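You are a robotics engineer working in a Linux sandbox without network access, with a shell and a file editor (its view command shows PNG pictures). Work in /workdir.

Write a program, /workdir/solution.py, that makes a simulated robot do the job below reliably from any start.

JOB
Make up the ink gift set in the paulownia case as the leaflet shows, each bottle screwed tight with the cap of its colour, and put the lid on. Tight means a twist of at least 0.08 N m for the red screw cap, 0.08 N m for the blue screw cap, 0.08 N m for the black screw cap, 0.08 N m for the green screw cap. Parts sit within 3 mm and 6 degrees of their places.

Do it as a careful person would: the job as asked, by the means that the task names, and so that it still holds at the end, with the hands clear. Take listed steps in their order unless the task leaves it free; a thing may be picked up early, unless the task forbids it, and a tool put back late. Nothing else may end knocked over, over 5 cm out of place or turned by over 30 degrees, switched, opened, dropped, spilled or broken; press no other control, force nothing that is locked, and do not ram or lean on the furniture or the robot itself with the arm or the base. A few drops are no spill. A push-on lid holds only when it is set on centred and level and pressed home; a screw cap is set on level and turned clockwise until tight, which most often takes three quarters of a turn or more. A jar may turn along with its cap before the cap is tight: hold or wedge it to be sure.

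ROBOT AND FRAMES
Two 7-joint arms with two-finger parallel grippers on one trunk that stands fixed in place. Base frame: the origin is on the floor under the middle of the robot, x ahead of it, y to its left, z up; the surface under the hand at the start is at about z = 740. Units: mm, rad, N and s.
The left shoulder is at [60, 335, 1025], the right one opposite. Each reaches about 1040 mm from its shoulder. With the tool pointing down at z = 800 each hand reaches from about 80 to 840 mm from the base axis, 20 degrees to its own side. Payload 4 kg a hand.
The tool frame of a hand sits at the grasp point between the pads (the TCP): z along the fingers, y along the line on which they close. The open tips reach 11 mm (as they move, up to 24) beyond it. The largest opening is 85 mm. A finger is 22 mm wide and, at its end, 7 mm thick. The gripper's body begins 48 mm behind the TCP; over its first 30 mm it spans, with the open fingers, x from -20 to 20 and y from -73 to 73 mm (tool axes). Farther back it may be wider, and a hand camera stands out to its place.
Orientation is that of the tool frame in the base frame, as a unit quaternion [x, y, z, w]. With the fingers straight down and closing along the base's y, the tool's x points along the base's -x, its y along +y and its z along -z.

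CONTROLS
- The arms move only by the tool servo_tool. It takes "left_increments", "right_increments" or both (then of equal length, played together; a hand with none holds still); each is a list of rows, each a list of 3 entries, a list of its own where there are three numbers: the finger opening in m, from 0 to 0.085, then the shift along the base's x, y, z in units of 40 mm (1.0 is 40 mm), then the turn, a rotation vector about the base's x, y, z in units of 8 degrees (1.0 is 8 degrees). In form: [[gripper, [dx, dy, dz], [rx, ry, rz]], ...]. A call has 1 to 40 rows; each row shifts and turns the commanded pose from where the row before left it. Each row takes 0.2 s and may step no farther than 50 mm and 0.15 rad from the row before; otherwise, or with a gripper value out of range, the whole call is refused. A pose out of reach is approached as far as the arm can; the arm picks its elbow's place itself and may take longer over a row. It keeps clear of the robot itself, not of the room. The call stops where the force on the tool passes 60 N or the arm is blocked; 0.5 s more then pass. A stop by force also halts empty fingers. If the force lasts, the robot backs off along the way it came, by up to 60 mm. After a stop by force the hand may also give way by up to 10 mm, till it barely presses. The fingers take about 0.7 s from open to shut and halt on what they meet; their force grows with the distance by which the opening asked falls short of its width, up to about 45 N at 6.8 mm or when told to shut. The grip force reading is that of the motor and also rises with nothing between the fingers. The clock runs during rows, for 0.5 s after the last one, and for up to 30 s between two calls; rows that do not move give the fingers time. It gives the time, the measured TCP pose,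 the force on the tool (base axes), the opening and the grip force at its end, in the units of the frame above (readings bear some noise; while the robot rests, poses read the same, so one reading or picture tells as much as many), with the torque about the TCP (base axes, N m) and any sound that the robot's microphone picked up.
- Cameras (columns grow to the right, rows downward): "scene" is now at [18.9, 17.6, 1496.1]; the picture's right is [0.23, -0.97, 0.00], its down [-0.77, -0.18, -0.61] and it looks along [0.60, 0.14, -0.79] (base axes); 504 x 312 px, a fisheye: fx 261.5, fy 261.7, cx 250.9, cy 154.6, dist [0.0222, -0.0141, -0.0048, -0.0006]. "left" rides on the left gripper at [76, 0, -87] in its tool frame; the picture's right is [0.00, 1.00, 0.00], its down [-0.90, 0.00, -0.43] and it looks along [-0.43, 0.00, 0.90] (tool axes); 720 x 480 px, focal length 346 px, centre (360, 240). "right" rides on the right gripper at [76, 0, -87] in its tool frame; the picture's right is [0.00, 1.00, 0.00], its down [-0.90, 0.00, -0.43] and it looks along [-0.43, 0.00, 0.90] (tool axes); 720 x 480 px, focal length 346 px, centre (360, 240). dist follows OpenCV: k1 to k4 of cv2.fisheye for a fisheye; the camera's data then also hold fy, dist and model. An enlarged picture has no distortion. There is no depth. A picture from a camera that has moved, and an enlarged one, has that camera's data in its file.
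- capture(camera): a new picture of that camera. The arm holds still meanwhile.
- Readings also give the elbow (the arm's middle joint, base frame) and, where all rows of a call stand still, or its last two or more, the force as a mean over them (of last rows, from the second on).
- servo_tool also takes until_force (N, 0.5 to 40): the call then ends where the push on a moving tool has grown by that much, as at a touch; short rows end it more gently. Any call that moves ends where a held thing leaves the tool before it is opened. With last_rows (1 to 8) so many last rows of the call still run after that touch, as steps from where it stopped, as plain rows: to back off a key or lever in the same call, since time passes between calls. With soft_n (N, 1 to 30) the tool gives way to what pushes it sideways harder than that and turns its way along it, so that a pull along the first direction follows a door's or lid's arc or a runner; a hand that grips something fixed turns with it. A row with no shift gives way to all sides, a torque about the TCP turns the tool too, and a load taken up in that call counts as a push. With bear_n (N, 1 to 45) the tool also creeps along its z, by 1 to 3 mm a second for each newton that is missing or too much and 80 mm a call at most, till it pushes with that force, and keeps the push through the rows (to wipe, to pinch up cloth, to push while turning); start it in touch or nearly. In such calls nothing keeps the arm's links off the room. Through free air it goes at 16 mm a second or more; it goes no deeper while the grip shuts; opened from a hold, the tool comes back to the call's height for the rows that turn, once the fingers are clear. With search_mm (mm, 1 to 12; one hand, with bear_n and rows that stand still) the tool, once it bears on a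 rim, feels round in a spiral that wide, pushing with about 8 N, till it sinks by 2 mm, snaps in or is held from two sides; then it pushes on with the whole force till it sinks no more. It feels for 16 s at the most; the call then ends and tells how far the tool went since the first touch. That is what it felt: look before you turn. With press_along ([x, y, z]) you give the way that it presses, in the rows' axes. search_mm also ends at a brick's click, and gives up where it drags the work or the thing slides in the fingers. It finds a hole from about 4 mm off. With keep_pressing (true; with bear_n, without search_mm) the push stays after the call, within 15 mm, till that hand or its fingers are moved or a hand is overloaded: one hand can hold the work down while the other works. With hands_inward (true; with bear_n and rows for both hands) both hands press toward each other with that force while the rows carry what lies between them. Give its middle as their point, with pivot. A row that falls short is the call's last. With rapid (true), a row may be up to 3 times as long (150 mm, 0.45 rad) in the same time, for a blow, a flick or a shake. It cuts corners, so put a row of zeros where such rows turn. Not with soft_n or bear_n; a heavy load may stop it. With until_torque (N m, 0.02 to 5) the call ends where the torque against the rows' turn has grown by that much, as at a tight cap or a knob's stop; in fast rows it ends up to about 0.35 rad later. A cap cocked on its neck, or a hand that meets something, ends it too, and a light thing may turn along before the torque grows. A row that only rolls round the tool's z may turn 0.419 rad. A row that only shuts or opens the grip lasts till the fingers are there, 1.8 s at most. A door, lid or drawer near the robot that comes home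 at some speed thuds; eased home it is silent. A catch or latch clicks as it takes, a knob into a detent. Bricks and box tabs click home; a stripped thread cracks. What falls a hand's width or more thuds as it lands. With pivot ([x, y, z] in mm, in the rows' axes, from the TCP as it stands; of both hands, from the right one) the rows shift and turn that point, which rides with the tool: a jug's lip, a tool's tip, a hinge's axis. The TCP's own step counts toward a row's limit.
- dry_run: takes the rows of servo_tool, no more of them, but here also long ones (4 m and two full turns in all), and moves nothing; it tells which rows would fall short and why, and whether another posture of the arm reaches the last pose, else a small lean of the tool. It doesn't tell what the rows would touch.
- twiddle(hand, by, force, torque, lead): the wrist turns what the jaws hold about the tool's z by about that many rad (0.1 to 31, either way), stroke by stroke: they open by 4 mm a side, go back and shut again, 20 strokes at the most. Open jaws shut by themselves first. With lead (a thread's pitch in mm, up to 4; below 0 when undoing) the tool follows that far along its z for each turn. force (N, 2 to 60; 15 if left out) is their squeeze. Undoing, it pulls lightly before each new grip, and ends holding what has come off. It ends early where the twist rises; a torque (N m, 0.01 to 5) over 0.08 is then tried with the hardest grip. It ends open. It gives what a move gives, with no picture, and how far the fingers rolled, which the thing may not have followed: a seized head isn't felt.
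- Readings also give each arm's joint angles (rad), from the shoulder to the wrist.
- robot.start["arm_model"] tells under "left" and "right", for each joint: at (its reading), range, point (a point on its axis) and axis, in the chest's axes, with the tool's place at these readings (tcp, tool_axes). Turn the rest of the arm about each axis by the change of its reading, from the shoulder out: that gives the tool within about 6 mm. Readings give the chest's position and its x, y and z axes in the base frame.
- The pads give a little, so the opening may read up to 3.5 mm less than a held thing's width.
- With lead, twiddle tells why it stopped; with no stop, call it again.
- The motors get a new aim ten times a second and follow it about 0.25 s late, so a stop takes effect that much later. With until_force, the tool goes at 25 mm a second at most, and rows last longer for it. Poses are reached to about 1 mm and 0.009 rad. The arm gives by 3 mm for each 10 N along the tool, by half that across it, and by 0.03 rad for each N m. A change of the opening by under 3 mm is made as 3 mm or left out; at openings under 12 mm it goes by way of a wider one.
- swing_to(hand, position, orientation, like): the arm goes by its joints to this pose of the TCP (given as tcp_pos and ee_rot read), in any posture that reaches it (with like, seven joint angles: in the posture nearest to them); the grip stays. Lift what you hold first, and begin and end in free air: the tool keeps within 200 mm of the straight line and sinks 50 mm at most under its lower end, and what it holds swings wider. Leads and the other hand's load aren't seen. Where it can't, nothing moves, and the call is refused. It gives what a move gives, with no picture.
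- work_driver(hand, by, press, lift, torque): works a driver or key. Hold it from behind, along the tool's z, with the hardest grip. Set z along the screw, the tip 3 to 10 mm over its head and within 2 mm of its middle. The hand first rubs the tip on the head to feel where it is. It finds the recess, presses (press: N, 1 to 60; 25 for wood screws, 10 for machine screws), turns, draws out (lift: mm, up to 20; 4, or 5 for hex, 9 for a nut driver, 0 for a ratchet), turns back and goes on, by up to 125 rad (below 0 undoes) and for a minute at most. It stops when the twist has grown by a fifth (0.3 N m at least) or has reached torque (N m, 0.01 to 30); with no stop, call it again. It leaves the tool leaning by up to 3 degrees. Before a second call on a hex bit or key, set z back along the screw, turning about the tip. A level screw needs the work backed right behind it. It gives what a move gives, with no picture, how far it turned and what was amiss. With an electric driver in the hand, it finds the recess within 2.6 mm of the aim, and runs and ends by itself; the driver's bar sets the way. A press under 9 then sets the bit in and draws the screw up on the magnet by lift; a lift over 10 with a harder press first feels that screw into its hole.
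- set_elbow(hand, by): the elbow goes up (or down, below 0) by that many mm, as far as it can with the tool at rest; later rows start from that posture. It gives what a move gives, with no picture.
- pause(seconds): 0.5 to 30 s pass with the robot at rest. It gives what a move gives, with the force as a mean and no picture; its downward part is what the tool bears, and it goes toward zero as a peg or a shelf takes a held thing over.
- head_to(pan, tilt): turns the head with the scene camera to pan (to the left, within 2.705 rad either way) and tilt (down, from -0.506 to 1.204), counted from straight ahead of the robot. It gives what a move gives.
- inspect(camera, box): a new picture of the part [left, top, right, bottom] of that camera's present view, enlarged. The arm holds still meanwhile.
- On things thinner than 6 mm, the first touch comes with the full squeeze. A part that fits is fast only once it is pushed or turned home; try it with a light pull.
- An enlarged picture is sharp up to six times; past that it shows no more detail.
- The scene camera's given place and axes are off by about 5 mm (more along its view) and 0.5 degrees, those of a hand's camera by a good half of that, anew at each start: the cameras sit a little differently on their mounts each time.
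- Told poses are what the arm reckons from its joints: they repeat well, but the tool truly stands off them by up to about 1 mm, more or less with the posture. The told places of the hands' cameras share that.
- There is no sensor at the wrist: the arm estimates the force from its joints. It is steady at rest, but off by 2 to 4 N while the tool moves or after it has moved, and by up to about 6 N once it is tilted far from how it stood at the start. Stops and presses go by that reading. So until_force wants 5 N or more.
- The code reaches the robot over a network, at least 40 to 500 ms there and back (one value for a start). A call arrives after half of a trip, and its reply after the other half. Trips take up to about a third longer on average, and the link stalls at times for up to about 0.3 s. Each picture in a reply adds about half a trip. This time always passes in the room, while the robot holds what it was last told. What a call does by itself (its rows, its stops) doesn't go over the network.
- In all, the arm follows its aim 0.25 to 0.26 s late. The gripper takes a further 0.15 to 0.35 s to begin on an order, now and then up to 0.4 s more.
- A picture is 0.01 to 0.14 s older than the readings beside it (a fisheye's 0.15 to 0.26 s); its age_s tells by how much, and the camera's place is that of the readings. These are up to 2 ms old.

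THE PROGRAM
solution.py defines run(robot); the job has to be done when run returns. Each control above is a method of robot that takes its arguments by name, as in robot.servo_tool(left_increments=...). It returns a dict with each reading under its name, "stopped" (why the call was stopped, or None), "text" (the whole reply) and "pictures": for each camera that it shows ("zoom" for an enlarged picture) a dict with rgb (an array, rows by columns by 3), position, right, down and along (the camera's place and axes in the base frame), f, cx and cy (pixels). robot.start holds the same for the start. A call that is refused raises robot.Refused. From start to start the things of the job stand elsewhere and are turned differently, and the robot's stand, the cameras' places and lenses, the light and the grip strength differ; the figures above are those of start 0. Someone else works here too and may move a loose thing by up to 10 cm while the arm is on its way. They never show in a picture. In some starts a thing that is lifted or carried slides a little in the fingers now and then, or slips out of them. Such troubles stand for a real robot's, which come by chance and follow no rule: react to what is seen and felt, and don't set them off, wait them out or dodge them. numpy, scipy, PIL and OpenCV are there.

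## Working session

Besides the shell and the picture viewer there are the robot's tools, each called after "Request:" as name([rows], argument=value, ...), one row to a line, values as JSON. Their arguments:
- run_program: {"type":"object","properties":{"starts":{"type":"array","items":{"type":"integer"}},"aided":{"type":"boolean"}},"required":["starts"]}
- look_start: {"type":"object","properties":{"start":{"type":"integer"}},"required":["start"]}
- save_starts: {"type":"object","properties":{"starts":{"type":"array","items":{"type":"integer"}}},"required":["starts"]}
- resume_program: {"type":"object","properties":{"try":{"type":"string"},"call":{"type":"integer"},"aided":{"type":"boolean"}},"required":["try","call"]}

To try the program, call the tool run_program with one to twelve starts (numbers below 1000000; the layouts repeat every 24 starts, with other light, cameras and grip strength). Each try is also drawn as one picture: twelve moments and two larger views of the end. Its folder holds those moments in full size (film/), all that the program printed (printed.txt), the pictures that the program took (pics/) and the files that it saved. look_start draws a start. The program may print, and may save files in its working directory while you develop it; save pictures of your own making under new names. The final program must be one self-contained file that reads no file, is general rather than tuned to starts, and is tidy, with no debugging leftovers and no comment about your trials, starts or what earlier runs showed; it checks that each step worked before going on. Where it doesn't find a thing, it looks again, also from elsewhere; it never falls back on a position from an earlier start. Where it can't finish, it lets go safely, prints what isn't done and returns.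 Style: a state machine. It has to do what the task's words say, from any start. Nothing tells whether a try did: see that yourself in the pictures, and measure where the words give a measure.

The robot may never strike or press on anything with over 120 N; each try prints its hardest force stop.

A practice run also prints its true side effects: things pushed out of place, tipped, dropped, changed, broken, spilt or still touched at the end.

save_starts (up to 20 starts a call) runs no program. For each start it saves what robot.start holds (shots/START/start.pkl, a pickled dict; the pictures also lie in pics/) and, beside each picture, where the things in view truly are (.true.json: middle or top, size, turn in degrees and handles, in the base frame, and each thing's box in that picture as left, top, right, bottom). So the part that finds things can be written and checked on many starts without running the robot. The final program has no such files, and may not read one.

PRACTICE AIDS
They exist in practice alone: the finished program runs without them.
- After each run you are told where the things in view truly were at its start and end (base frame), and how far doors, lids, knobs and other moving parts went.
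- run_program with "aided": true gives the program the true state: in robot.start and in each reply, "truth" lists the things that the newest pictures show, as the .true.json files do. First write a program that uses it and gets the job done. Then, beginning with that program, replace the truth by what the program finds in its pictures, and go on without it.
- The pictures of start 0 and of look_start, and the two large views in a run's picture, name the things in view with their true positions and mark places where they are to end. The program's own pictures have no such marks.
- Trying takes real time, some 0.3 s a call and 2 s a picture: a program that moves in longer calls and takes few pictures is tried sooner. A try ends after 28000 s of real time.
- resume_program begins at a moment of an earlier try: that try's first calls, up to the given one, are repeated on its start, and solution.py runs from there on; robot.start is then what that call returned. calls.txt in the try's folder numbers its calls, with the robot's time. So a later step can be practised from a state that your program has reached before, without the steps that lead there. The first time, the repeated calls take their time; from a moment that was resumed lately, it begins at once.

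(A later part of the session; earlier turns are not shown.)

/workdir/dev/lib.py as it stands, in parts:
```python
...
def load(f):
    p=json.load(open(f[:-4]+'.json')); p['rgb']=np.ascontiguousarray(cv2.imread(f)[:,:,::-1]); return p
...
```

```bash
cd /workdir && cat src/70*
```

```text
# ---------------------------------------------------------------- the job

State = enum.Enum("State", "SURVEY CALIBRATE CHOOSE SEARCH FIND GRASP STAGE PRESENT ALIGN INSERT RELEASE "
                           "CHECK PRESS SCREW BRACE REGRIP UNSCREW FIND_CASE RECOVER FINISH DONE")
PATIENCE = 10    # how often a state may come up for one part
HOVER = 10.0     # gap under a part that waits over its place
LEAD = 3.0       # of the bottles' thread, for each turn
TWIST = 0.28     # N m at which a cap counts as tight, well above both the need and the noise
SEATED = 2.5     # how high a part may stand and be taken as home
PECKS = ((0, 0), (0, 0), (1, 0), (-1, 0), (0, 1), (0, -1))
PEN_ON_REST = frame((9, 0, 13))
SLIDES = (  # by how much better it has to fit that a part has slid in the fingers, and how far
    (0.0, slack((0.8, 1, 0.7), (0.3, 0.3, 2))),
    (0.06, slack((6, 1, 6), (0.3, 5, 6))),
    (0.12, slack((10, 1, 10), (0.3, 25, 10))),
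)


class Job:
    """The state machine. Each state is a method that returns the next state."""

    def __init__(self, robot):
        self.robot = robot
        self.hands = left, right = Hand(robot, "left"), Hand(robot, "right")
        left.other, right.other = right, left
        self.head = Head(robot, self.hands)
        self.scene = Scene()
        self.visits = collections.Counter()
        self.hand = None    # the working hand
        self.holder = None  # the other one while it holds the case down; else it is parked
        self.part = None    # the part whose turn it is
        self.hold = None    # its pose in the tool frame while it is held
        self.target = None  # its place in the case, as the working hand reckons it
        self.tight = 0      # in how many grips running a cap has been felt tight

    def run(self, state=State.SURVEY):
        while state is not State.DONE:
            self.visits[state] += 1
            trace("state", self, state)
            if self.visits[state] > PATIENCE:
                print(f"Giving up: {state.name} keeps failing.")
                state = State.DONE if state is State.FINISH else State.FINISH
                continue
            try:
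                state = getattr(self, state.name.lower())()
            except Slip:
                state = State.RECOVER
            except CaseMoved:
                state = State.FIND_CASE
            except (Blocked, self.robot.Refused) as trouble:
                print(f"{state.name} was interrupted: {trouble!r}")
                trace("note", "INTERRUPTED", repr(trouble))
        missing = [part.name for part in self.scene.parts if not part.packed]
        print("Not done: " + ", ".join(missing) if missing else "The gift set is made up.")

    # ------------------------------------------------------------ states: getting to know the scene

    def survey(self):
        """Clears the head's view and finds the case."""
        self.use(None)
        view = self.head.look(np.array([570, 0, TABLE]), 720)
        if not self.scene.locate(self.scene.case, [TableMap(view)]) and not self.sweep(self.scene.case):
            return State.FINISH
        self.scene.orient(self.scene.case, view)
        return State.CALIBRATE

    def calibrate(self):
        """Finds how the three cameras sit, from their views of the case; then maps the table."""
        case = self.scene.case
        for hand in self.hands[::-1]:
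            self.use(hand)
            views = []
            for yaw in np.arange(4) * 90 * DEG * hand.side:
                self.travel(viewpoint(hand, case.position, yaw, 150))
                views.append(hand.look())
            error, pose, share = calibrate(views, case.pose)
            trace("note", "calibrated", error, pose, share)
            if share < 0.85:
                return State.SURVEY
            hand.camera_error, case.pose = error, pose
        self.use(None)
        view = self.head.look(case.position, 330)
        seen, share = fit(case.shape, case.pose, [view], slack((22, 22, 8), (0.5, 0.5, 1.5)))
        trace("note", "head", share)
        if share < 0.75:
            return State.SURVEY
        self.head.camera_error = inverse(view.told) @ case.pose @ inverse(seen) @ view.pose
        self.scene.survey(self.overview())
        return State.CHOOSE

    def choose(self):
        """Takes up the next part of the leaflet."""
        self.visits.clear()
        self.tight = 0
        self.part = next((part for part in self.scene.parts if not part.packed), None)
        return State.FIND if self.part else State.FINISH

    def search(self):
        """Looks for the part all over the table, with the head and then with the hands."""
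        self.use(None)
        found = self.scene.survey(self.overview())
        return State.FIND if self.stand() in found or self.sweep(self.stand()) else State.FINISH

    def find(self):
        """Measures the part from above with the nearer hand's camera."""
        scene, part, stand = self.scene, self.part, self.stand()
        if stand.pose is None:
            return State.SEARCH
        hand = self.use(min(self.hands, key=lambda hand: norm(hand.shoulder - stand.position)))
        yaw = hand.bearing(pointing_down(stand.position, 0)) + hand.side * 0.3
        if stand.kind.sides == 2:
            yaw += wrap(yaw_of(stand.pose) + np.pi / 2 - yaw, np.pi)
        self.travel(viewpoint(hand, stand.position, yaw), grip=85)
        view = hand.look()
        if part.kind in DIVIDERS:
            found = scene.refine(part, view, level_slack(8, 3))
        else:
            found = scene.locate(stand, [TableMap(view)])
        if not found:
            return State.SEARCH
        if part.kind is BED:
            scene.orient(part, view)
        if part.kind is LID and brand_evidence(view, part.pose) < 0:
            part.pose = part.pose @ HALF_TURN
        if part.kind is PEN:
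            part.pose = max((stand.pose @ turn @ PEN_ON_REST for turn in (np.eye(4), HALF_TURN)),
                            key=lambda pose: glint_fit(view, pose, slack((1, 1, 0), 0.6))[1])
        return State.GRASP

    # ------------------------------------------------------------ states: packing a part

    def grasp(self):
        grasp = plan_grasp(self.scene, self.hands, self.part)
        if grasp is None:
            return State.SEARCH
        trace("note", "grasp", grasp.hand.name, grasp.tool[:3, 3], heading(grasp.tool) / DEG,
              lean_of(grasp.tool) @ grasp.tool[:3, :3] / DEG, grasp.direct)
        hand = self.use(grasp.hand)
        if not self.take(grasp):
            return State.FIND
        hand.move(shifted(hand.aim, 20 * UP), pace=8)
        return State.PRESENT if grasp.direct else State.STAGE

    def stage(self):
        """Sets the part down where it can be gripped better."""
        self.set_down()
        return State.FIND

    def present(self):
        """Holds the part over the case with its front to the head's camera, and measures the grip."""
        part, hand = self.part, self.hand
        self.target = self.scene.case.pose @ part.place
        if part.kind in (SHORT_DIVIDER, BOTTLE, CAP, CUP):
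            turn = np.pi - heading(self.tool_at(0))
            if part.kind.sides:
                turn -= wrap(turn, 2 * np.pi / part.kind.sides)
            self.hold = self.hold @ upright(0, 0, 0, -turn)
        if part.kind is SHORT_DIVIDER:
            self.target = shifted(self.target, (-120, 0, 20)) @ upright(0, 0, 0, -hand.side * 115 * DEG)
        tried = []
        for _ in range(part.kind.sides or 1):
            self.travel(self.tool_at(part.kind.entry + 2 * HOVER))
            view = self.sight(SLIDES)
            evidence = front_evidence(view, part.kind, hand.pose @ self.hold)
            trace("note", "front", float(evidence))
            if evidence > 0:
                return State.ALIGN
            tried.append((evidence, self.hold))
            self.hold = self.hold @ upright(0, 0, 0, 2 * np.pi / part.kind.sides)
        self.hold = max(tried, key=lambda trial: trial[0])[1]
        return State.ALIGN

    def align(self):
        """Measures once more from just over the place. A cap that has tipped is gripped anew."""
        part, hand = self.part, self.hand
        goal = self.tool_at(part.kind.entry + HOVER)
        if part.kind is CAP and norm(lean_of(goal)) > 1.5 * DEG:
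            return State.STAGE
        if abs(wrap(heading(goal) - heading(hand.aim))) > 0.5:
            self.travel(goal)
        else:
            hand.move(goal, pace=12, rest=2)
        self.sight(SLIDES[:1 if part.kind is SHORT_DIVIDER else 2])
        return State.INSERT

    def insert(self):
        kind, hand = self.part.kind, self.hand
        if self.enter():
            if kind is CAP:
                return State.SCREW
            hand.move(self.tool_at(kind.drop or -3), pace=6, until_force=15)
            trace("where", "down")
            if kind is LID or kind.drop + SEATED < self.height() < kind.entry - 15:
                self.bear(28)
                trace("where", "pushed")
                self.bear(0)
            if self.height() < kind.drop + 4:
                return State.RELEASE
        hand.move(shifted(hand.pose, (kind.entry + HOVER - self.height()) * UP), pace=4)
        return State.STAGE if kind.width > 10 and self.visits[State.INSERT] % 2 == 0 else State.PRESENT

    def release(self):
        self.let_go(8)
        return State.CHECK

    def check(self):
        """Looks whether the part sits in its place."""
        part, hand, scene = self.part, self.hand, self.scene
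        self.target = scene.case.pose @ part.place
        self.travel(viewpoint(hand, self.target[:3, 3], np.pi, 150), grip=85)
        views = self.views()
        if part.kind is LID:
            return State.PRESS if scene.refine(part, views[0], slack(4, 2), self.target) else State.SEARCH
        self.anchor(views, [(part.shape, self.target)])
        if part.kind is PEN:
            pose, merit = glint_fit(views[0], self.target, slack((6, 3, 0), 3))
            trace("note", "pen", inverse(self.target) @ pose, merit)
            return self.pack() if merit > 0.15 else State.SEARCH
        others = scene.solids(part)
        _, seated_share = fit(part.shape, self.target, views, slack(1.2, 1.5), others=others)
        trace("seated", views, part, self.target, _, seated_share, others)
        pose, share = fit(part.shape, shifted(self.target, 9 * UP), views,
                          slack((1.2, 1.2, 12), (1, 4, 1.5)), others=others)
        trace("seated", views, part, self.target, pose, share, others)
        raised = pose[2, 3] - self.target[2, 3]
        if part.kind is CAP:
            part.pose = shifted(self.target, max(raised, -1) * UP)
            if self.tight < 2:
                return State.REGRIP if self.holder else State.BRACE
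        if seated_share > 0.6 and (raised < SEATED or share < seated_share + 0.07):
            return self.pack()
        return State.PRESS if self.visits[State.PRESS] < 3 else State.SEARCH

    def press(self):
        """Presses the part home with the finger tips, and feels how high it then stands."""
        part, hand = self.part, self.hand
        grip, gaps = 30 if part.kind is CUP else 0, []
        height = part.shape.hull()[:, 2].max() + finger_reach(grip)
        for spot in {LONG_DIVIDER: (0, -100, 100), BED: (-22, 100, -100)}.get(part.kind, (0,)):
            top = pointing_down(carry(self.target, (spot, 0, height)), np.pi)
            self.travel(shifted(top, 35 * UP), grip)
            hand.move(shifted(top, -22 * UP), pace=5, until_force=35)
            gaps.append(hand.pose[2, 3] - top[2, 3])
            hand.move(shifted(top, 35 * UP), pace=12)
        trace("note", "pressed", gaps)
        if max(np.abs(gaps[-2:])) < SEATED:
            return self.pack()
        return State.UNSCREW if part.kind is CAP else State.CHECK

    def pack(self):
        self.scene.pack(self.part)
        return State.CHOOSE

    # ------------------------------------------------------------ states: the caps

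    def screw(self):
        """Turns the cap as far as the wrist goes, pressing it down lightly.

        It is tight once the twist stops the hand twice running, or the pads slide down on it.
        """
        hand, signs = self.hand, 0
        self.bear(7)
        axis = (hand.aim @ self.hold)[:2, 3]
        while signs < 2 and hand.room_clockwise() > 0.3:
            depth = hand.pose[2, 3] - hand.aim[2, 3]
            if depth < 5:
                hand.move(shifted(hand.aim, np.r_[axis - (hand.aim @ self.hold)[:2, 3], depth - 7]), pace=4, rest=2)
            level = hand.pose[2, 3]
            free = hand.play(self.helix(min(0.6, hand.room_clockwise() - 0.1)), until_torque=TWIST)
            slid = level - hand.pose[2, 3] > 1.3
            signs = 2 if slid else 0 if free else signs + 1
            trace("turn", free, level - hand.pose[2, 3], hand, signs)
        self.tight = self.tight + 1 if signs == 2 else 0
        self.bear(0)
        return State.RELEASE

    def brace(self):
        """One hand, leaning out of the other's way, holds the case down by a far corner."""
        worker = self.hands[int(self.part.place[0, 3] > 0)] if self.part.place[0, 3] else self.hand
        holder = worker.other
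        corner = self.scene.case.pose @ upright(-118 * holder.side, 44, RIM, (1 - holder.side) * np.pi / 2)
        tool = corner @ DOWN @ frame(rotvec=(0, -35 * DEG, 0)) @ frame((-11, 0, -finger_reach(0)))
        self.hand, holder.grip = worker, 0.0
        holder.follow(holder.route(shifted(tool, 25 * UP), TABLE + 130))
        holder.move_exactly(shifted(tool, 5 * UP))
        holder.move(shifted(tool, -6 * UP + holder.inward(tool[:3, 3])), pace=4)
        holder.play([holder.aim] * 5, bear_n=14, press_along=[0, 0, -1], keep_pressing=True)
        trace("note", "braced", holder.pose[:3, 3] - tool[:3, 3], holder.force)
        self.holder = holder
        if abs(holder.pose[2, 3] - tool[2, 3]) > 5:
            self.use(worker)
        return State.CHECK

    def regrip(self):
        """Winds the wrist back and takes the cap anew."""
        yaw = np.pi if self.tight else self.hand.wound_back(pointing_down(self.part.position, 0))
        return State.SCREW if self.take_cap(yaw) else State.CHECK

    def unscrew(self):
        """Takes off a cap that has jammed before it was down."""
        hand = self.hand
        if not self.take_cap(hand.wound_back(pointing_down(self.part.position, 0)) - 340 * DEG):
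            return State.CHECK
        hand.play(self.helix(-330 * DEG))
        hand.move(shifted(hand.aim, 25 * UP), pace=5)
        self.tight = 0
        self.use(hand)
        return State.STAGE

    # ------------------------------------------------------------ states: mishaps and the end

    def find_case(self):
        """Looks for the case around where it stood, and then all over the table."""
        scene, case, former = self.scene, self.scene.case, self.scene.case.pose
        self.use(self.hand)
        self.travel(shifted(self.hand.aim, (0, 0, TABLE + 220 - self.hand.aim[2, 3])))
        view = self.head.look(case.position, 500)
        pose, share = fit(case.shape, former, [view], level_slack(25, 20))
        trace("note", "case", inverse(former) @ pose, share)
        if share < 0.65:
            if not scene.locate(case, [TableMap(view)]):
                return State.FIND_CASE
            pose = min((case.pose, case.pose @ HALF_TURN), key=lambda pose: abs(yaw_of(inverse(former) @ pose)))
        scene.move_case(pose)
        return State.CHECK if self.hold is None else State.PRESENT

    def recover(self):
        hand = self.hand
        fell, self.hold = hand.pose @ self.hold, None
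        trace("note", "SLIP", fell)
        self.travel(viewpoint(hand, fell[:3, 3], heading(hand.aim)), grip=85)
        hand.look()
        self.head.look(fell[:3, 3], 400)
        trace("truth")
        return State.FIND

    def finish(self):
        """Lets go of what is still held, in its place or on the table, and clears the hands."""
        if self.hold is not None:
            off = carry(inverse(self.scene.case.pose @ self.part.place), (self.hand.pose @ self.hold)[:3, 3])
            if norm(off) < self.part.kind.entry:
                self.let_go(8)
            else:
                self.set_down()
        self.use(None)
        return State.DONE

    # ------------------------------------------------------------ moving

    def use(self, hand):
        """Makes this the working hand, with the other one parked."""
        if self.holder:
            holder, self.holder = self.holder, None
            holder.move(shifted(holder.aim, 45 * UP), pace=12, rest=2)
            holder.aim = holder.pose.copy()
        for other in sorted(self.hands, key=lambda other: -other.side * other.pose[1, 3]):
            if other is not hand:
                other.park()
        self.hand = hand
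        return hand

    def travel(self, goal, grip=None):
        """Takes the working hand to the goal, over the things and round the leaflet."""
        hand = self.hand
        if grip is not None:
            hand.grip = grip
        bodies = [(hand_shape(hand.grip), np.eye(4))]
        if self.hold is not None:
            bodies.append((self.part.shape, self.hold))
        below = max(pose[2, 3] - carry(pose @ offset, shape.hull())[:, 2].min()
                    for pose in (hand.aim, goal) for shape, offset in bodies)
        leaflet = [thing for thing in self.scene.others() if thing.kind is LEAFLET]
        for detour in (0, 60, 120, 180):
            route = hand.route(goal, CARRY_HEIGHT + below, detour)
            if all(clearance(shape, pose @ offset, leaflet) > 15
                   for pose in route[1:-2] for shape, offset in bodies):
                break
        hand.follow(route)

    def take(self, grasp):
        """Looks at the part once more from just above, and grips it. Tells whether it is held."""
        hand, kind, stand = self.hand, self.part.kind, self.stand()
        planned = stand.pose
        depth = kind.shape.hull()[:, 2].max() - kind.tips
        self.travel(hand.pulled_in(grasp.tool @ frame((0, 0, -depth - 30))), kind.width + FINGER_ROOM)
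        if not self.scene.refine(stand, hand.look(), level_slack(3, 2)):
            return False
        tool = stand.pose @ inverse(planned) @ grasp.tool
        hand.move_exactly(tool @ frame((0, 0, -depth - 3)))
        if not (hand.move(tool, pace=8, rest=2, until_force=12) and hand.close_on(kind.width)):
            trace("note", "NOT TAKEN", hand.opening, hand.force, inverse(hand.pose) @ tool)
            self.let_go(FINGER_ROOM)
            return False
        off = inverse(hand.pose) @ tool
        trace("note", "closed", hand.opening, hand.force, off)
        self.hold = frame(off[:3, 3] * (1, 0, 1), rotvec_of(off) * (0, 1, 0)) @ grasp.hold
        return True

    def take_cap(self, yaw):
        return self.take(grasp_at(self.hand, self.part, 0, yaw - yaw_of(self.part.pose), self.scene.case.pose))

    def let_go(self, room):
        hand = self.hand
        if self.hold is not None:
            self.part.pose, self.hold = hand.pose @ self.hold, None
        hand.open_to(self.part.kind.width + room)
        hand.move(hand.aim @ frame((0, 0, -25)), pace=12)

    def set_down(self):
        spot = free_spot(self.scene, self.part)
        tool = spot @ inverse(self.hold)
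        self.travel(shifted(tool, 50 * UP))
        self.hand.move(shifted(tool, -6 * UP), pace=4, until_force=7)
        trace("note", "staged", self.hand.pose @ self.hold, self.hand.force)
        self.let_go(FINGER_ROOM)

    def bear(self, depth):
        """Aims that far below where the tool is held up; the arm's give makes 1.2 N of each mm."""
        hand = self.hand
        deeper = depth - (hand.pose[2, 3] - hand.aim[2, 3])
        hand.move(shifted(hand.aim, deeper * (hand.inward(hand.aim[:3, 3]) / 15 - UP)), pace=4, rest=2)

    def helix(self, turn):
        """Poses that turn the held cap clockwise by that angle, following the thread."""
        aim = self.hand.aim
        return [shifted(turned(aim, -angle * UP, (aim @ self.hold)[:3, 3]), -angle / (2 * np.pi) * LEAD * UP)
                for angle in np.linspace(0, turn, int(abs(turn) / 0.07) + 2)[1:]]

    def tool_at(self, height):
        """The tool pose that holds the part so high over its place."""
        return shifted(self.target, height * UP) @ inverse(self.hold)

    def height(self):
        """How far the highest corner of the held part is above where it belongs."""
        hull = self.part.shape.hull()
        return (carry(inverse(self.target) @ self.hand.pose @ self.hold, hull) - hull)[:, 2].max()

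    def enter(self):
        """Tries the place, and then spots around it, until the part goes in."""
        hand, above = self.hand, self.part.kind.entry + 3
        hand.move_exactly(self.tool_at(above), 5)
        for miss in PECKS:
            hand.move(shifted(self.tool_at(above), (*miss, 0)), pace=4)
            if self.dip(np.r_[miss, 0]):
                return True
            hand.make_up_error()
        return False

    def dip(self, miss):
        """Lowers the part bit by bit until it is well in, with one wiggle where it is held up."""
        hand, kind = self.hand, self.part.kind
        enough, wiggled = max(kind.entry - 6, kind.drop + 2.5), False
        for _ in range(8):
            goal = max(min(self.height(), kind.entry) - 3.5, kind.drop)
            hand.move(shifted(self.tool_at(goal), miss), pace=2, rest=2)
            if kind in (LONG_DIVIDER, BED, LID):
                self.sight(SLIDES[:2])
            trace("where", "dip")
            if self.height() > max(goal + 1.5, enough):
                if wiggled:
                    break
                self.wiggle(shifted(hand.aim, (hand.pose[2, 3] - hand.aim[2, 3] - 1.5) * UP), 1.1)
                wiggled = True
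                trace("where", "wiggled")
            if self.height() <= enough:
                return True
        return False

    def wiggle(self, tool, radius):
        """Rubs the part round in small circles, turning it a little to and fro."""
        poses = []
        twist = radius / max(norm(self.part.shape.hull()[:, :2]).max(), 40)
        for angle in np.arange(16) * np.pi / 4:
            pose = shifted(tool, radius * np.array([np.cos(angle), np.sin(angle), 0]))
            poses.append(turned(pose, UP * twist * np.sin(1.5 * angle), pose[:3, 3]))
        self.hand.play(poses + [tool] * 3)

    # ------------------------------------------------------------ measuring

    def stand(self):
        """What is looked for to find the part: the glass pen is found by its rest."""
        return self.scene.rest if self.part.kind is PEN else self.part

    def overview(self):
        return [TableMap(self.head.look(np.array([570, y, TABLE]), 720)) for y in (350, -350, 0)]

    def sweep(self, thing):
        """Looks for a thing with each hand's camera, from places all over its side of the table."""
        for hand in self.hands:
            self.use(hand)
            for x, y in ((400, 400), (400, 100), (660, 100), (660, 400)):
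                self.travel(viewpoint(hand, np.array([x, y * hand.side, TABLE]), np.pi, 230), grip=85)
                if self.scene.locate(thing, [TableMap(hand.look())]):
                    return True
        return False

    def views(self):
        """Pictures of the case from the working hand and from the head."""
        return self.hand.look(), self.head.look(self.scene.case.position + 30 * UP, 320)

    def anchor(self, views, held):
        """Measures the case, in the end by the first view alone, and sets the other views by it."""
        case, pivot = self.scene.case, self.hand.pose
        others = [*self.scene.solids(case, self.part), *held]
        rough, share = fit(case.shape, case.pose, views, slack((7, 7, 1.5), (0.2, 0.2, 4)), pivot, others)
        trace("note", "rough", float(share))
        if share < 0.55:
            raise CaseMoved
        here, share = fit(case.shape, rough, views[:1], slack(1.5, (0.2, 0.2, 0.5)), pivot, others)
        trace("anchor", views[0], case, here, share, others, pivot)
        for view in views[1:]:
            register(view, case.shape, here, others)
        self.target = here @ self.part.place
        self.scene.move_case(here)

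    def sight(self, slides):
        """Measures the case and how the part sits in the fingers. Gives the head's view."""
        part, hand = self.part, self.hand
        pose, pads = hand.pose @ self.hold, hand.pose @ frame((0, 0, 15))
        views = self.views()
        if part.kind is not LID:
            self.anchor(views, [(part.shape, pose)])
        others = self.scene.solids(part)
        if part.kind is not PEN:
            fits = []
            for rank, (doubt, play) in enumerate(slides):
                tipping = 0.05 if part.kind is CAP and rank < 2 else 1
                spinning = 1 if part.kind is BOTTLE else 0.1
                seen, share = fit(part.shape, pose, views, play * (1, 1, 1, 1, tipping, spinning), pads, others)
                trace("inhand", views, part, pose, seen, share, others, pads)
                fits.append((seen, share - doubt))
            pose = max(fits, key=lambda result: result[1])[0]
            self.hold = inverse(hand.pose) @ pose
        if part.kind is LID and self.height() > LID.entry - 2:
            register(views[1], part.shape, pose, others)
            self.anchor(views[1:], [(part.shape, pose)])
        return views[1]


def run(robot):
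    Job(robot).run()
```

```bash
cd /workdir && cat dev/debug.py dev/build.sh dev/resume.sh dev/lib.py dev/sum.sh dev/lg.sh dev/ed.py; ls runs | tail -30
```

```text
# ======== development only
import pickle as _pk, traceback as _tb
np.set_printoptions(precision=2, suppress=True, linewidth=200)
_log = open('log.txt', 'w', buffering=1)
_S = dict(n=0, calls=0, clock=0, truth=None)
def _six(p): return np.r_[p[:3, 3], rotvec_of(p) / DEG]
def _fmt(x):
    if isinstance(x, np.ndarray):
        if x.shape == (4, 4): x = _six(x)
        return '[' + ' '.join('%.2f' % v if abs(v) < 10 else '%.1f' % v for v in x) + ']'
    return '%.2f' % x if isinstance(x, float) else str(x)
def _say(*a): print(*map(_fmt, a), file=_log)
def _draw(tag, v, shape, pose, others):
    im = (255 * (np.clip(v.image[:, :, ::-1], 0, 255) / 255.) ** 0.75).astype(np.uint8).copy()
    m = Match(v, shape, pose, 2, others); px = v.project(carry(pose, m.points)); ok = m.found.copy(); ok[m.found] = np.abs(m.errors(pose)) < 1
    for u, o in zip(px, ok): cv2.circle(im, tuple(int(round(x * 16)) for x in u), 12, (0, 255, 0) if o else (0, 0, 255), -1, cv2.LINE_AA, 4)
    _S['n'] += 1; name = 'd%03d_%s.jpg' % (_S['n'], tag.replace(' ', '')); cv2.imwrite(name, im); return name[:4]
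def _truth(pose, shape):
    if not _S['truth']: return ''
    h = shape.hull(); c = carry(pose, (h.min(0) + h.max(0)) / 2)
    t = min(_S['truth'], key=lambda t: norm(np.array(t['centre']) - c))
    return 'T:' + _fmt(c - t['centre']) + ' yaw %.1f tilt %s' % (wrap(yaw_of(pose) - t['yaw'] * DEG) / DEG, t.get('tilt'))
_dumpf = open('fits.pkl', 'wb')
_View0 = View.__init__
def _View1(s, *a): _View0(s, *a); s.call = _S['calls']
View.__init__ = _View1
def _plain(o): return [(sh.boxes, sh.cylinders, p) for sh, p in o]
def _dump(tag, name, vs, guess, pose, others, pivot=None):
    _pk.dump(dict(tag=tag, name=name, views=[(v.call, v.pose, _plain(v.hiders)) for v in vs], guess=guess, pose=pose, others=_plain(others), pivot=pivot, truth=_S['truth']), _dumpf); _dumpf.flush()
def trace(tag, *a):
    if tag == 'refine': _dump(tag, a[0].name, [a[1]], a[2], a[3], a[5])
    if tag == 'anchor': _dump(tag, 'case', [a[0]], a[1].pose, a[2], a[4], a[5])
    if tag in ('inhand', 'seated'): _dump(tag, a[1].name, a[0], a[2], a[3], a[5], *a[6:])
    if tag == 'state':
        job, st = a; _S['job'] = job; _say('==', st.name, job.part.name if job.part else '', 'call', _S['calls'], 't', int(_S['clock']))
        _pk.dump(dict(things=[(t.pose, t.packed) for t in job.scene.things], hands=[(h.camera_error, h.aim, h.grip) for h in job.hands], flags=[(h.loaded, h.parked) for h in job.hands], holder=job.holder and job.holder.name, tight=job.tight, head=job.head.camera_error,
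                      hand=job.hand and job.hand.name, part=job.part and job.part.name, state=st.name, extra={k: v for k, v in vars(job).items() if isinstance(v, np.ndarray)}, moved=_S.get('moved')), open('state%03d.pkl' % _S['calls'], 'wb'))
        if 'HOOK' in globals(): HOOK(job, st)
    elif tag == 'note': _say('  ', *a)
    elif tag == 'text': _say('  ', ' / '.join(l for l in a[0]['text'].split('\n') if not l.startswith(('left_', 'right_', 'chest', 'head', 'clock', 'left joints', 'right joints'))).replace('the force on the tool changed by as much as was asked; the commanded pose now lies on the row', 'FORCE'))
    elif tag == 'play':
        hand, n, opt, r = a
        if r['stopped'] or 'stopped' in r['text'] or 'short' in r['text'] or 'sound' in r['text'] or 'heard' in r['text']: trace('text', r)
    elif tag == 'locate': _say('   locate', a[0].name, *['%.2f/%.2f %s' % (f[1], f[2], _fmt(f[3][:2, 3])) for f in a[1][:2]], _truth(a[1][0][3], a[0].shape) if a[1] else '')
    elif tag == 'refine':
        th, v, g, p, s, o = a; _say('   refine', inverse(g) @ p, float(s), _truth(p, th.shape), _draw('refine', v, th.shape, p, o))
    elif tag == 'orient': _say('   orient', *[float(f[1]) for f in a[1]])
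    elif tag == 'anchor':
        v, case, p, s, o, tool = a; piv = upright(*tool[:2, 3], TABLE + 30); _say('   anchor', inverse(piv) @ p @ inverse(case.pose) @ piv, float(s), _draw('anchor', v, case.shape, p, o))
    elif tag in ('inhand', 'seated'):
        vs, part, g, p, s, o = a[:6]; pads = a[6] if tag == 'inhand' else g
        _say('   ' + tag, inverse(pads) @ p @ inverse(g) @ pads, float(s), _truth(p, part.shape), [_draw(tag, v, part.shape, p, o) for v in vs][0])
    elif tag == 'turn':
        free, sunk, h, signs = a
        if signs or sunk > 0.9: _say('   turn', free, float(sunk), float(h.room_clockwise()), h.pose[:3, 3], h.force[2], h.torque[2], signs, 'other', _S['reply'][('left' if h.side < 0 else 'right') + '_ft_force'])
    elif tag == 'elbow':
        h = a[0]; axis = unit(carry(h.pose, WRIST) - h.shoulder); bend = np.cross(axis, np.cross(h.elbow - h.shoulder, axis))
        _say('   elbow', h.name, h.elbow, float(np.arctan2(h.side * np.cross(axis, bend)[2], bend[2]) / DEG), inverse(h.aim) @ h.pose)
    elif tag == 'where':
        j = _S['job']; _say('  ', a[0], j.height(), inverse(j.target) @ j.hand.pose @ j.hold, j.hand.force, j.hand.torque)
    elif tag == 'truth':
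        job = _S['job']; key = job.part.name.rstrip(' 1234').split()
        for t in _S['truth'] or []:
            if all(k in t['name'] for k in key): _say('   TRUTH', t['name'], t['centre'], t['yaw'], t.get('tilt'))
class _Spy:
    def __init__(s, r): s.r = r
    def __getattr__(s, k):
        f = getattr(s.r, k)
        if k in ('start', 'Refused'): return f
        def g(**kw):
            r = f(**kw); _S['calls'] += 1; _S['clock'] = r.get('clock', _S['clock'])
            if 'left_tcp_pos' in r:
                _S['moved'] = _S['calls']; _S['reply'] = r; wide = max(r['left_elbow'][1], -r['right_elbow'][1])
                if wide > max(_S.get('wide', 0), 520): _S['wide'] = wide; _say('   WIDE', r['left_elbow'], r['right_elbow'])
            if r.get('truth'): _S['truth'] = r['truth'] if isinstance(r['truth'], list) else r['truth'].get('things')
            return r
        return g
_run = run
def run(robot):
    try: _run(_Spy(robot))
    except Exception: _say(_tb.format_exc())
#!/bin/bash
# build.sh [extra files]: development build with trace hook
cd /workdir; cat src/*.py dev/debug.py "$@" > solution.py; python3 -m py_compile solution.py
#!/bin/bash
# resume.sh RUN CALL [extras]: dev build that starts from a saved state; prints the call to resume at
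cd /workdir; R=$1; N=$2; shift 2
python3 - "$R" "$N" <<'PY'
import sys,pickle,base64
raw=open('/workdir/runs/%s/state%03d.pkl'%(sys.argv[1],int(sys.argv[2])),'rb').read(); st=pickle.loads(raw)
print('state',st['state'],st['part'],'resume at call',st['moved'])
open('/workdir/dev/_resume.py','w').write('''
import base64 as _b64
def _restore(robot):
    st=_pk.loads(_b64.b64decode(%r)); job=Job(robot)
    for t,(p,k) in zip(job.scene.things,st['things']): t.pose,t.packed=p,k
    for h,(e,a,g) in zip(job.hands,st['hands']): h.camera_error,h.aim,h.grip=e,a,g
    job.head.camera_error=st['head']
    for h,f in zip(job.hands,st.get('flags',[('hold' in st['extra'] and h.name==st['hand'],h.name!=st['hand']) for h in job.hands])): h.loaded,h.parked=f
    job.holder=next((h for h in job.hands if h.name==st.get('holder')),None); job.tight=st.get('tight',0)
    for p in job.scene.packed(): job.scene.pack(p)
    job.hand=next((h for h in job.hands if h.name==st['hand']),None)
    job.part=next((p for p in job.scene.parts if p.name==st['part']),None)
    for k,v in st['extra'].items():
        try: setattr(job,k,v)
        except AttributeError: pass
    return job,State[st['state']]
def _run(robot):
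    job,state=_restore(robot); job.run(state)
'''%base64.b64encode(raw))
PY
dev/build.sh dev/_resume.py "$@"
# offline helpers: loads the sources and stored pictures
import glob,json,os,time,sys
for _f in sorted(glob.glob('/workdir/src/*.py')): exec(compile(open(_f).read(),_f,'exec'))
np.set_printoptions(precision=2,suppress=True,linewidth=170)
def load(f):
    p=json.load(open(f[:-4]+'.json')); p['rgb']=np.ascontiguousarray(cv2.imread(f)[:,:,::-1]); return p
_M=np.eye(4); _a=np.radians(25.5); _M[:3,:3]=np.c_[[0,1,0],[-np.cos(_a),0,-np.sin(_a)],[-np.sin(_a),0,np.cos(_a)]]; _M[:3,3]=[76.3,0,-86.4]
def view_of(f,opening=12,err=np.eye(4)):
    v=View(load(f),err,[]); v.file=f
    if v.told[2,3]<1400: v.tool=v.told@inverse(_M); v.hiders=[(gripper_shape(opening),v.tool)]
    return v
def canvas(v,k=2,gamma=0.75):
    return cv2.resize((255*(np.clip(v.image[:,:,::-1],0,255)/255.)**gamma).astype(np.uint8),None,fx=k,fy=k,interpolation=cv2.INTER_CUBIC)
def dots(im,px,k,col,r=1):
    for u in px: cv2.circle(im,tuple(int(round(((x+.5)*k-.5)*16)) for x in np.clip(u,-1e4,1e4)),int(16*r),col,-1,cv2.LINE_AA,4)
def overlay(v,shape,pose,k=2,im=None,others=()):
    im=canvas(v,k) if im is None else im
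    m=Match(v,shape,pose,2,others); px=v.project(carry(pose,m.points)); ok=m.found.copy(); ok[m.found]=np.abs(m.errors(pose))<1
    dots(im,px[ok],k,(0,255,0)); dots(im,px[~ok],k,(0,0,255)); return im
def six(p): return np.r_[p[:3,3],rotvec_of(p)/DEG]
def xyw(p): return np.r_[p[:3,3],yaw_of(p)/DEG]
def truth(k):
    T={}
    for c in ('scene','left','right'):
        for t in json.load(open(f'/workdir/shots/{k}/pics/000_{c}.true.json'))['things']:
            n=t['name']
            if n=='short divider': n+=str(t['centre'])
            T[n]=upright(*t['centre'][:2],t['foot_top_z'][0],t['yaw']*DEG)
    if 'long divider' in T: T['rack']=T['long divider']@frame((0,-30,-8))
    if 'gift glass pen' in T: T['rest']=T['gift glass pen']@frame((-9,0,0)); T['rest'][2,3]=740
    return T
import pickle
def trace(*a): pass
def _shape(b,c):
    s=Shape(); s.boxes,s.cylinders=b,c; return s
def _solids(o): return [(_shape(b,c),p) for b,c,p in o]
def records(run,tags=None,name=''):
    out=[]; f=open(f'/workdir/runs/{run}/fits.pkl','rb'); last=None
    while True:
        try: r=pickle.load(f)
        except EOFError: break
        if tags and r['tag'] not in tags or name not in r['name']: continue
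        key=(r['tag'],r['name'],r['views'][0][0])
        if key==last: out[-1]['poses'].append(r['pose']); continue
        last=key; r['run']=run; r['poses']=[r['pose']]; r['others']=_solids(r['others']); out.append(r)
    return out
@functools.lru_cache(None)
def picfiles(run):
    calls=[int(l.split()[0]) for l in open(f'/workdir/runs/{run}/calls.txt') if 'capture' in l or 'inspect' in l]
    fs=sorted((f for f in glob.glob(f'/workdir/runs/{run}/pics/*.png') if '/000_' not in f),key=lambda f:int(os.path.basename(f).split('_')[0]))
    assert len(fs)==len(calls),(len(fs),len(calls)); return dict(zip(calls,fs))
def rviews(r):
    vs=[]
    for call,pose,h in r['views']:
        f=picfiles(r['run'])[call]
        v=View(load(f),np.eye(4),_solids(h)); v.pose=pose; v.file=f; vs.append(v)
        for i,(s,p) in enumerate(v.hiders):
            if len(s.boxes)>8: o=2*min(abs(s.boxes[0][:,1])); v.hiders[i]=((hand_shape if s.cylinders else gripper_shape)(o),p)
    return vs
def kind_of(name): return {t.name:t.kind for t in Scene().things}[name]
def terr(r,pose):
    h=kind_of(r['name']).shape.hull(); c=carry(pose,(h.min(0)+h.max(0))/2)
    t=min(r['truth'],key=lambda t:norm(np.array(t['centre'])-c)); return c-t['centre'],t
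def crop(v,shape,pose,others=(),size=300,pad=12,draw=True):
    px=v.project(carry(pose,shape.hull())); c=(px.min(0)+px.max(0))/2; h=np.ptp(px,axis=0).max()/2+pad; k=size/2/h
    A=np.array([[k,0,size/2-k*c[0]],[0,k,size/2-k*c[1]]])
    im=cv2.warpAffine((255*(np.clip(v.image[:,:,::-1],0,255)/255.)**0.65).astype(np.uint8),A,(size,size),flags=cv2.INTER_CUBIC)
    if draw:
        m=Match(v,shape,pose,2,others); p=v.project(carry(pose,m.points))@A[:,:2].T+A[:,2]; ok=m.found.copy(); ok[m.found]=np.abs(m.errors(pose))<1
        for u,o in zip(p,ok): cv2.circle(im,tuple(int(x*16) for x in u),20,(0,255,0) if o else (255,0,255),-1,cv2.LINE_AA,4)
    return im
def sheet(ims,cols,name='a'):
    ims=list(ims)+[np.zeros_like(ims[0])]*(-len(ims)%cols)
    cv2.imwrite(f'/workdir/view/{name}.jpg',np.vstack([np.hstack(ims[i:i+cols]) for i in range(0,len(ims),cols)]))
def pmap(f,xs):
    import multiprocessing as mp
    with mp.get_context('fork').Pool(os.cpu_count()) as p: return p.map(f,xs,1)
#!/bin/bash
# sum.sh RUNPREFIX: unusual events of each run
for r in /workdir/runs/$1*; do echo "#### $(basename $r)"; python3 - $r/log.txt <<'P'
import sys,re,collections
L=open(sys.argv[1]).read().split('\n'); part=''; C=collections.defaultdict(collections.Counter); wide=''
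for l in L:
    m=re.match(r'== (\w+) (.*) ?call (\d+)',l)
    if m: part=m[2].strip(); C[part][m[1]]+=1; st=m[1]+'@'+m[3]; continue
    if 'wiggled' in l: C[part]['wig']+=1
    if 'WIDE' in l: wide=l
    if re.search('SLIP|TRUTH|INTERR|NOT TAKEN|Trace|Error|heard|thud|crack|falls? short|fell short|blocked|   case ',l): print(' ',part,st,l.strip()[-170:])
    m=re.match(r'\s+anchor \[(\S+) (\S+) \S+ \S+ \S+ (\S+)\]',l)
    if m and (abs(float(m[1]))>3.5 or abs(float(m[2]))>3.5 or abs(float(m[3]))>2): print(' ',part,st,l.strip())
N=dict(CHOOSE=2,FIND=1,GRASP=1,PRESENT=1,ALIGN=1,INSERT=1,RELEASE=9,CHECK=1,SURVEY=1,CALIBRATE=1,FINISH=1,SCREW=4,REGRIP=3,BRACE=1,wig=1)
out=[]
for p,c in C.items():
    n=dict(N,FIND=1+c['STAGE'],GRASP=1+c['STAGE'],CHECK=5 if 'cap' in p else 1,PRESS=p=='lid')
    x=['%s%d'%(k.lower(),v) for k,v in c.items() if v>n.get(k,0)]
    if x: out.append(p+': '+' '.join(x))
print('  ',' | '.join(out),wide)
P
done
#!/bin/bash
# lg.sh run pattern-of-part [filter]: log lines of the parts that match
awk -v p="$2" '/^==/{on=($0~p)} on' /workdir/runs/$1/log.txt | grep -v -E "^== (CHOOSE|CARRY|RELEASE|GRASP|ALIGN|CHECK|INSERT)" | grep -E "${3:-.}" | sed -e "s/'s line.*//" -e 's/^ *//' | cut -c1-${W:-200}
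def sub(f,a,b):
    s=open(f).read(); assert a in s,(f,a); open(f,'w').write(s.replace(a,b))
def cut(f,a,b,new):
    s=open(f).read(); i=s.index(a); j=s.index(b,i) if b else len(s); open(f,'w').write(s[:i]+new+s[j:])
G,T,V,C,M,S,H,P,J,D='src/10_geometry.py','src/20_things.py','src/30_seeing.py','src/35_colours.py','src/37_marks.py','src/40_scene.py','src/50_hand.py','src/60_plan.py','src/70_job.py','dev/debug.py'
012_start22
012_start9
013_start22
014_start22
015_start22
016_start0
016_start1
016_start2
016_start3
016_start4
016_start5
017_start13
017_start14
017_start4
017_start5
017_start6
017_start7
018_start14
019_start10
019_start11
019_start12
019_start15
019_start17
019_start19
019_start20
019_start21
019_start22
019_start23
019_start8
019_start9
```

```bash
cd /workdir && python3 -c "
import pickle,numpy as np
np.set_printoptions(precision=3,suppress=True,linewidth=170)
s=pickle.load(open('shots/0/start.pkl','rb'))
print(s.keys())
m=s['arm_model']
for h in ('left','right'):
    print(h)
    for k,v in m[h].items(): print(k,np.array(v))
"; head -30 runs/019_start9/calls.txt; ls runs/019_start9 | grep -v -E "^(d[0-9]|state)"; grep -h -E "short|elbow" runs/019_start9/log.txt | grep -v "short divider" | cut -c1-260 | head -60
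```

```text
dict_keys(['stopped', 'text', 'clock', 'left_tcp_pos', 'left_ee_rot', 'left_ft_force', 'left_wrist_torque', 'left_opening', 'left_grasp_force', 'left_joint angles', 'left_elbow', 'right_tcp_pos', 'right_ee_rot', 'right_ft_force', 'right_wrist_torque', 'right_opening', 'right_grasp_force', 'right_joint angles', 'right_elbow', 'chest position', 'chest axes', 'head pan, tilt', 'pictures', 'arm_model'])
left
at [ 0.032  0.421 -0.728  1.448  0.28   1.376  2.373]
range [[-3.054  3.054]
 [-2.199  2.199]
 [-3.054  3.054]
 [ 0.035  2.531]
 [-3.054  3.054]
 [-2.042  2.042]
 [-3.054  3.054]]
point [[  60.   330.  -128.4]
 [  60.2  335.4    0. ]
 [ 146.4  339.   192. ]
 [ 228.4  331.7  385.7]
 [ 371.3  184.6  347.5]
 [ 445.8  112.1  327.2]
 [ 445.8  111.7  159.8]]
axis [[ 0.     0.    -1.   ]
 [ 0.032  1.     0.   ]
 [ 0.409 -0.013  0.912]
 [ 0.631  0.727 -0.272]
 [ 0.705 -0.683 -0.191]
 [ 0.696  0.718 -0.001]
 [ 0.001 -0.002 -1.   ]]
slides [False False False False False False False]
tcp [445.9 111.4  17.7]
tool_axes [[-1.     0.001 -0.001]
 [ 0.001  1.    -0.002]
 [ 0.001 -0.002 -1.   ]]
right
at [-0.714  0.583 -1.415  1.492  0.574  1.551  2.454]
range [[-3.054  3.054]
 [-2.199  2.199]
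 [-3.054  3.054]
 [ 0.035  2.531]
 [-3.054  3.054]
 [-2.042  2.042]
 [-3.054  3.054]]
point [[  60.  -330.  -128.4]
 [  56.5 -334.1    0. ]
 [ 139.8 -414.7  175.7]
 [ 224.  -486.3  354.8]
 [ 382.1 -350.5  354.2]
 [ 464.1 -283.4  352.2]
 [ 463.9 -283.1  184.7]]
axis [[ 0.     0.     1.   ]
 [ 0.655  0.756  0.   ]
 [-0.416  0.36  -0.835]
 [-0.522  0.657  0.544]
 [-0.775 -0.632  0.019]
 [-0.632  0.775  0.001]
 [ 0.001 -0.001  1.   ]]
slides [False False False False False False False]
tcp [ 463.9 -282.9   42.7]
tool_axes [[-1.     0.004  0.001]
 [ 0.004  1.     0.001]
 [-0.001  0.001 -1.   ]]
1 2.8 s servo_tool
2 6.7 s servo_tool
3 8.3 s head_to
4 8.8 s inspect
5 15.2 s servo_tool
6 15.7 s capture
7 20.0 s servo_tool
8 20.5 s capture
9 24.7 s servo_tool
10 26.9 s set_elbow
11 27.4 s capture
12 31.6 s servo_tool
13 33.0 s set_elbow
14 33.5 s capture
15 38.9 s servo_tool
16 42.8 s servo_tool
17 46.2 s servo_tool
18 50.1 s servo_tool
19 52.9 s set_elbow
20 53.5 s capture
21 57.7 s servo_tool
22 58.4 s capture
23 62.6 s servo_tool
24 64.4 s set_elbow
25 65.0 s capture
26 69.2 s servo_tool
27 71.3 s set_elbow
28 72.0 s capture
29 77.5 s servo_tool
30 81.3 s servo_tool
calls.txt
film
film.png
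fits.pkl
log.txt
pics
printed.txt
solution.py
   elbow right [295.0 -56.2 1242.0] -26.19 [-0.00 -0.40 -0.20 -0.23 -0.11 0.00]
   elbow right [321.0 -92.0 1254.0] -6.15 [-0.00 -0.30 -0.50 -0.23 0.00 0.00]
   elbow right [278.1 -72.9 1277.1] -20.62 [0.30 0.20 0.50 0.24 -0.08 0.00]
   elbow right [283.0 -79.0 1278.8] -17.84 [0.20 0.10 0.50 0.24 -0.08 0.00]
   elbow left [362.9 338.9 1317.1] 35.75 [0.30 -0.10 0.40 -0.00 0.23 -0.11]
   elbow left [296.0 234.9 1360.0] 3.81 [0.10 0.10 0.20 0.00 0.11 0.00]
   elbow left [279.0 120.1 1315.8] -28.29 [0.30 0.30 -0.30 0.11 -0.11 -0.11]
   elbow left [289.8 153.9 1330.1] -18.27 [0.60 0.00 -0.50 0.11 -0.11 -0.11]
   elbow left [259.1 106.1 1320.0] -33.55 [-0.20 0.00 0.40 -0.08 -0.08 -0.16]
   elbow left [275.8 170.0 1348.0] -15.93 [-0.10 -0.20 0.40 -0.24 -0.08 -0.16]
   elbow left [407.0 432.1 1241.1] 33.64 [0.20 -0.01 -0.10 0.47 0.33 0.19]
   elbow left [407.0 432.1 1241.1] 33.61 [0.20 0.09 -0.00 0.47 0.33 0.19]
   elbow left [414.0 404.1 1240.2] 19.73 [-0.10 0.10 0.10 -0.43 -0.14 -0.01]
   elbow left [415.2 370.9 1247.1] 4.23 [0.21 0.29 0.30 -0.43 -0.14 -0.01]
   elbow left [437.9 313.1 1209.1] -22.77 [0.10 0.10 0.10 0.01 -0.15 0.19]
   elbow left [433.9 350.0 1217.0] -5.71 [0.12 0.40 -0.90 0.01 -0.15 0.19]
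   elbow left [381.1 468.1 1258.9] 29.74 [0.14 0.30 0.50 0.17 0.16 0.03]
   elbow left [386.0 419.8 1275.8] 9.12 [0.24 0.30 0.20 0.16 -0.00 -0.05]
   elbow right [315.8 -317.0 1358.1] 25.37 [0.22 0.28 -0.50 -0.20 0.41 0.25]
   elbow right [258.9 -236.9 1384.0] 4.26 [-0.32 0.00 -0.20 -0.20 0.41 0.36]
   elbow right [379.0 -160.0 1240.1] 20.97 [-0.30 0.10 0.10 -0.08 -0.50 -0.09]
   elbow right [374.9 -154.0 1242.0] 18.30 [-0.00 0.10 0.10 -0.08 -0.50 -0.09]
   elbow left [370.1 133.9 1231.9] -18.00 [-0.53 0.23 -0.20 -0.11 0.00 -0.36]
   elbow left [381.9 162.0 1238.1] -4.60 [-0.29 -0.69 -0.10 -0.11 0.00 -0.36]
   elbow left [380.9 129.0 1208.1] -16.85 [-0.34 -0.12 -0.10 0.07 -0.09 0.11]
   elbow left [380.9 129.0 1208.1] -16.90 [-0.22 -0.05 -0.30 0.07 -0.09 0.11]
   elbow left [317.8 144.2 1300.0] -16.48 [-0.30 0.20 -0.10 0.08 0.18 -0.15]
   elbow left [319.2 143.9 1300.0] -16.42 [-0.30 0.30 0.00 0.08 0.18 -0.15]
   elbow left [363.0 290.9 1314.0] 16.09 [-0.60 0.08 0.20 0.00 -0.16 0.02]
   elbow left [348.9 251.9 1321.1] 3.62 [-0.12 0.40 0.30 0.08 -0.08 0.02]
   elbow left [374.0 322.2 1305.0] 19.24 [0.31 -0.08 -0.20 -0.00 0.00 -0.01]
   elbow left [359.9 272.0 1313.9] 2.32 [0.13 -0.39 -0.80 -0.00 0.00 -0.13]
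   elbow left [276.9 165.1 1344.9] -23.35 [0.40 -0.21 0.86 0.06 0.11 0.13]
   elbow left [298.0 262.1 1365.1] -0.75 [0.44 0.30 0.66 0.07 0.23 0.13]
   elbow left [346.8 390.2 1327.0] 31.12 [0.51 0.38 0.60 -0.25 -0.04 0.25]
   elbow left [320.9 325.8 1355.0] 14.46 [0.32 0.02 0.10 -0.26 -0.15 0.14]
   elbow left [275.0 143.0 1334.1] -28.63 [-0.11 0.34 -0.00 0.16 -0.10 0.01]
   elbow left [285.0 198.0 1354.9] -15.39 [-0.11 0.34 -0.30 0.16 -0.10 0.01]
   elbow left [270.1 452.0 1367.9] 22.15 [-0.08 0.18 0.30 -0.07 0.34 0.05]
   elbow left [270.1 424.1 1376.9] 15.51 [-0.04 0.09 -0.00 -0.05 0.22 -0.06]
   elbow left [277.1 166.9 1346.3] -17.95 [-0.49 -0.35 0.80 -0.17 -0.13 -0.01]
   elbow left [278.9 175.0 1348.9] -16.00 [-0.42 -0.14 0.30 -0.17 -0.13 -0.01]
   elbow left [271.1 172.1 1353.0] -17.42 [0.14 -0.33 0.40 0.17 0.05 -0.28]
   elbow left [272.2 178.0 1355.0] -16.07 [0.42 0.08 -0.40 0.07 -0.00 -0.12]
   elbow left [264.8 118.0 1325.0] -30.10 [0.42 -0.57 0.40 -0.21 0.03 0.17]
   elbow left [279.8 175.0 1348.0] -15.71 [-0.21 -0.07 0.00 -0.21 0.03 0.27]
   elbow left [285.0 412.0 1370.9] 18.05 [0.06 0.44 0.50 0.39 0.15 -0.36]
   elbow left [280.0 349.0 1382.9] 3.62 [0.37 0.45 0.40 0.32 0.05 -0.36]
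   elbow left [338.9 277.0 1335.1] 17.47 [-0.44 0.55 0.20 -0.21 -0.14 -0.02]
   elbow left [333.8 267.0 1337.9] 14.74 [-0.39 0.47 0.00 -0.21 -0.14 -0.02]
   elbow left [271.8 122.2 1322.9] -18.58 [-0.27 0.07 0.10 0.19 0.19 0.13]
   elbow left [302.0 177.9 1333.9] -2.45 [0.17 0.10 -0.30 0.19 0.19 0.13]
   elbow left [371.0 279.0 1302.9] 29.73 [-0.07 -0.27 0.50 -0.03 -0.00 -0.10]
   elbow left [322.0 211.1 1332.0] 7.39 [0.85 0.13 0.30 -0.03 -0.00 -0.10]
   elbow left [254.1 98.9 1318.1] -27.07 [0.87 0.37 0.40 0.01 -0.10 0.12]
   elbow left [269.0 134.0 1333.1] -16.79 [0.81 0.44 -0.20 -0.10 -0.15 0.12]
   elbow left [252.1 80.0 1304.0] -31.19 [-0.14 0.04 0.00 -0.15 0.15 0.01]
   elbow left [276.1 132.0 1327.0] -15.83 [-0.24 0.21 -0.20 -0.15 0.15 -0.04]
   elbow right [248.0 -262.0 1394.9] 16.95 [-0.18 0.13 0.10 -0.22 -0.05 -0.01]
   elbow right [239.0 -254.9 1398.0] 14.44 [-0.22 0.00 0.00 -0.22 -0.05 -0.01]
```

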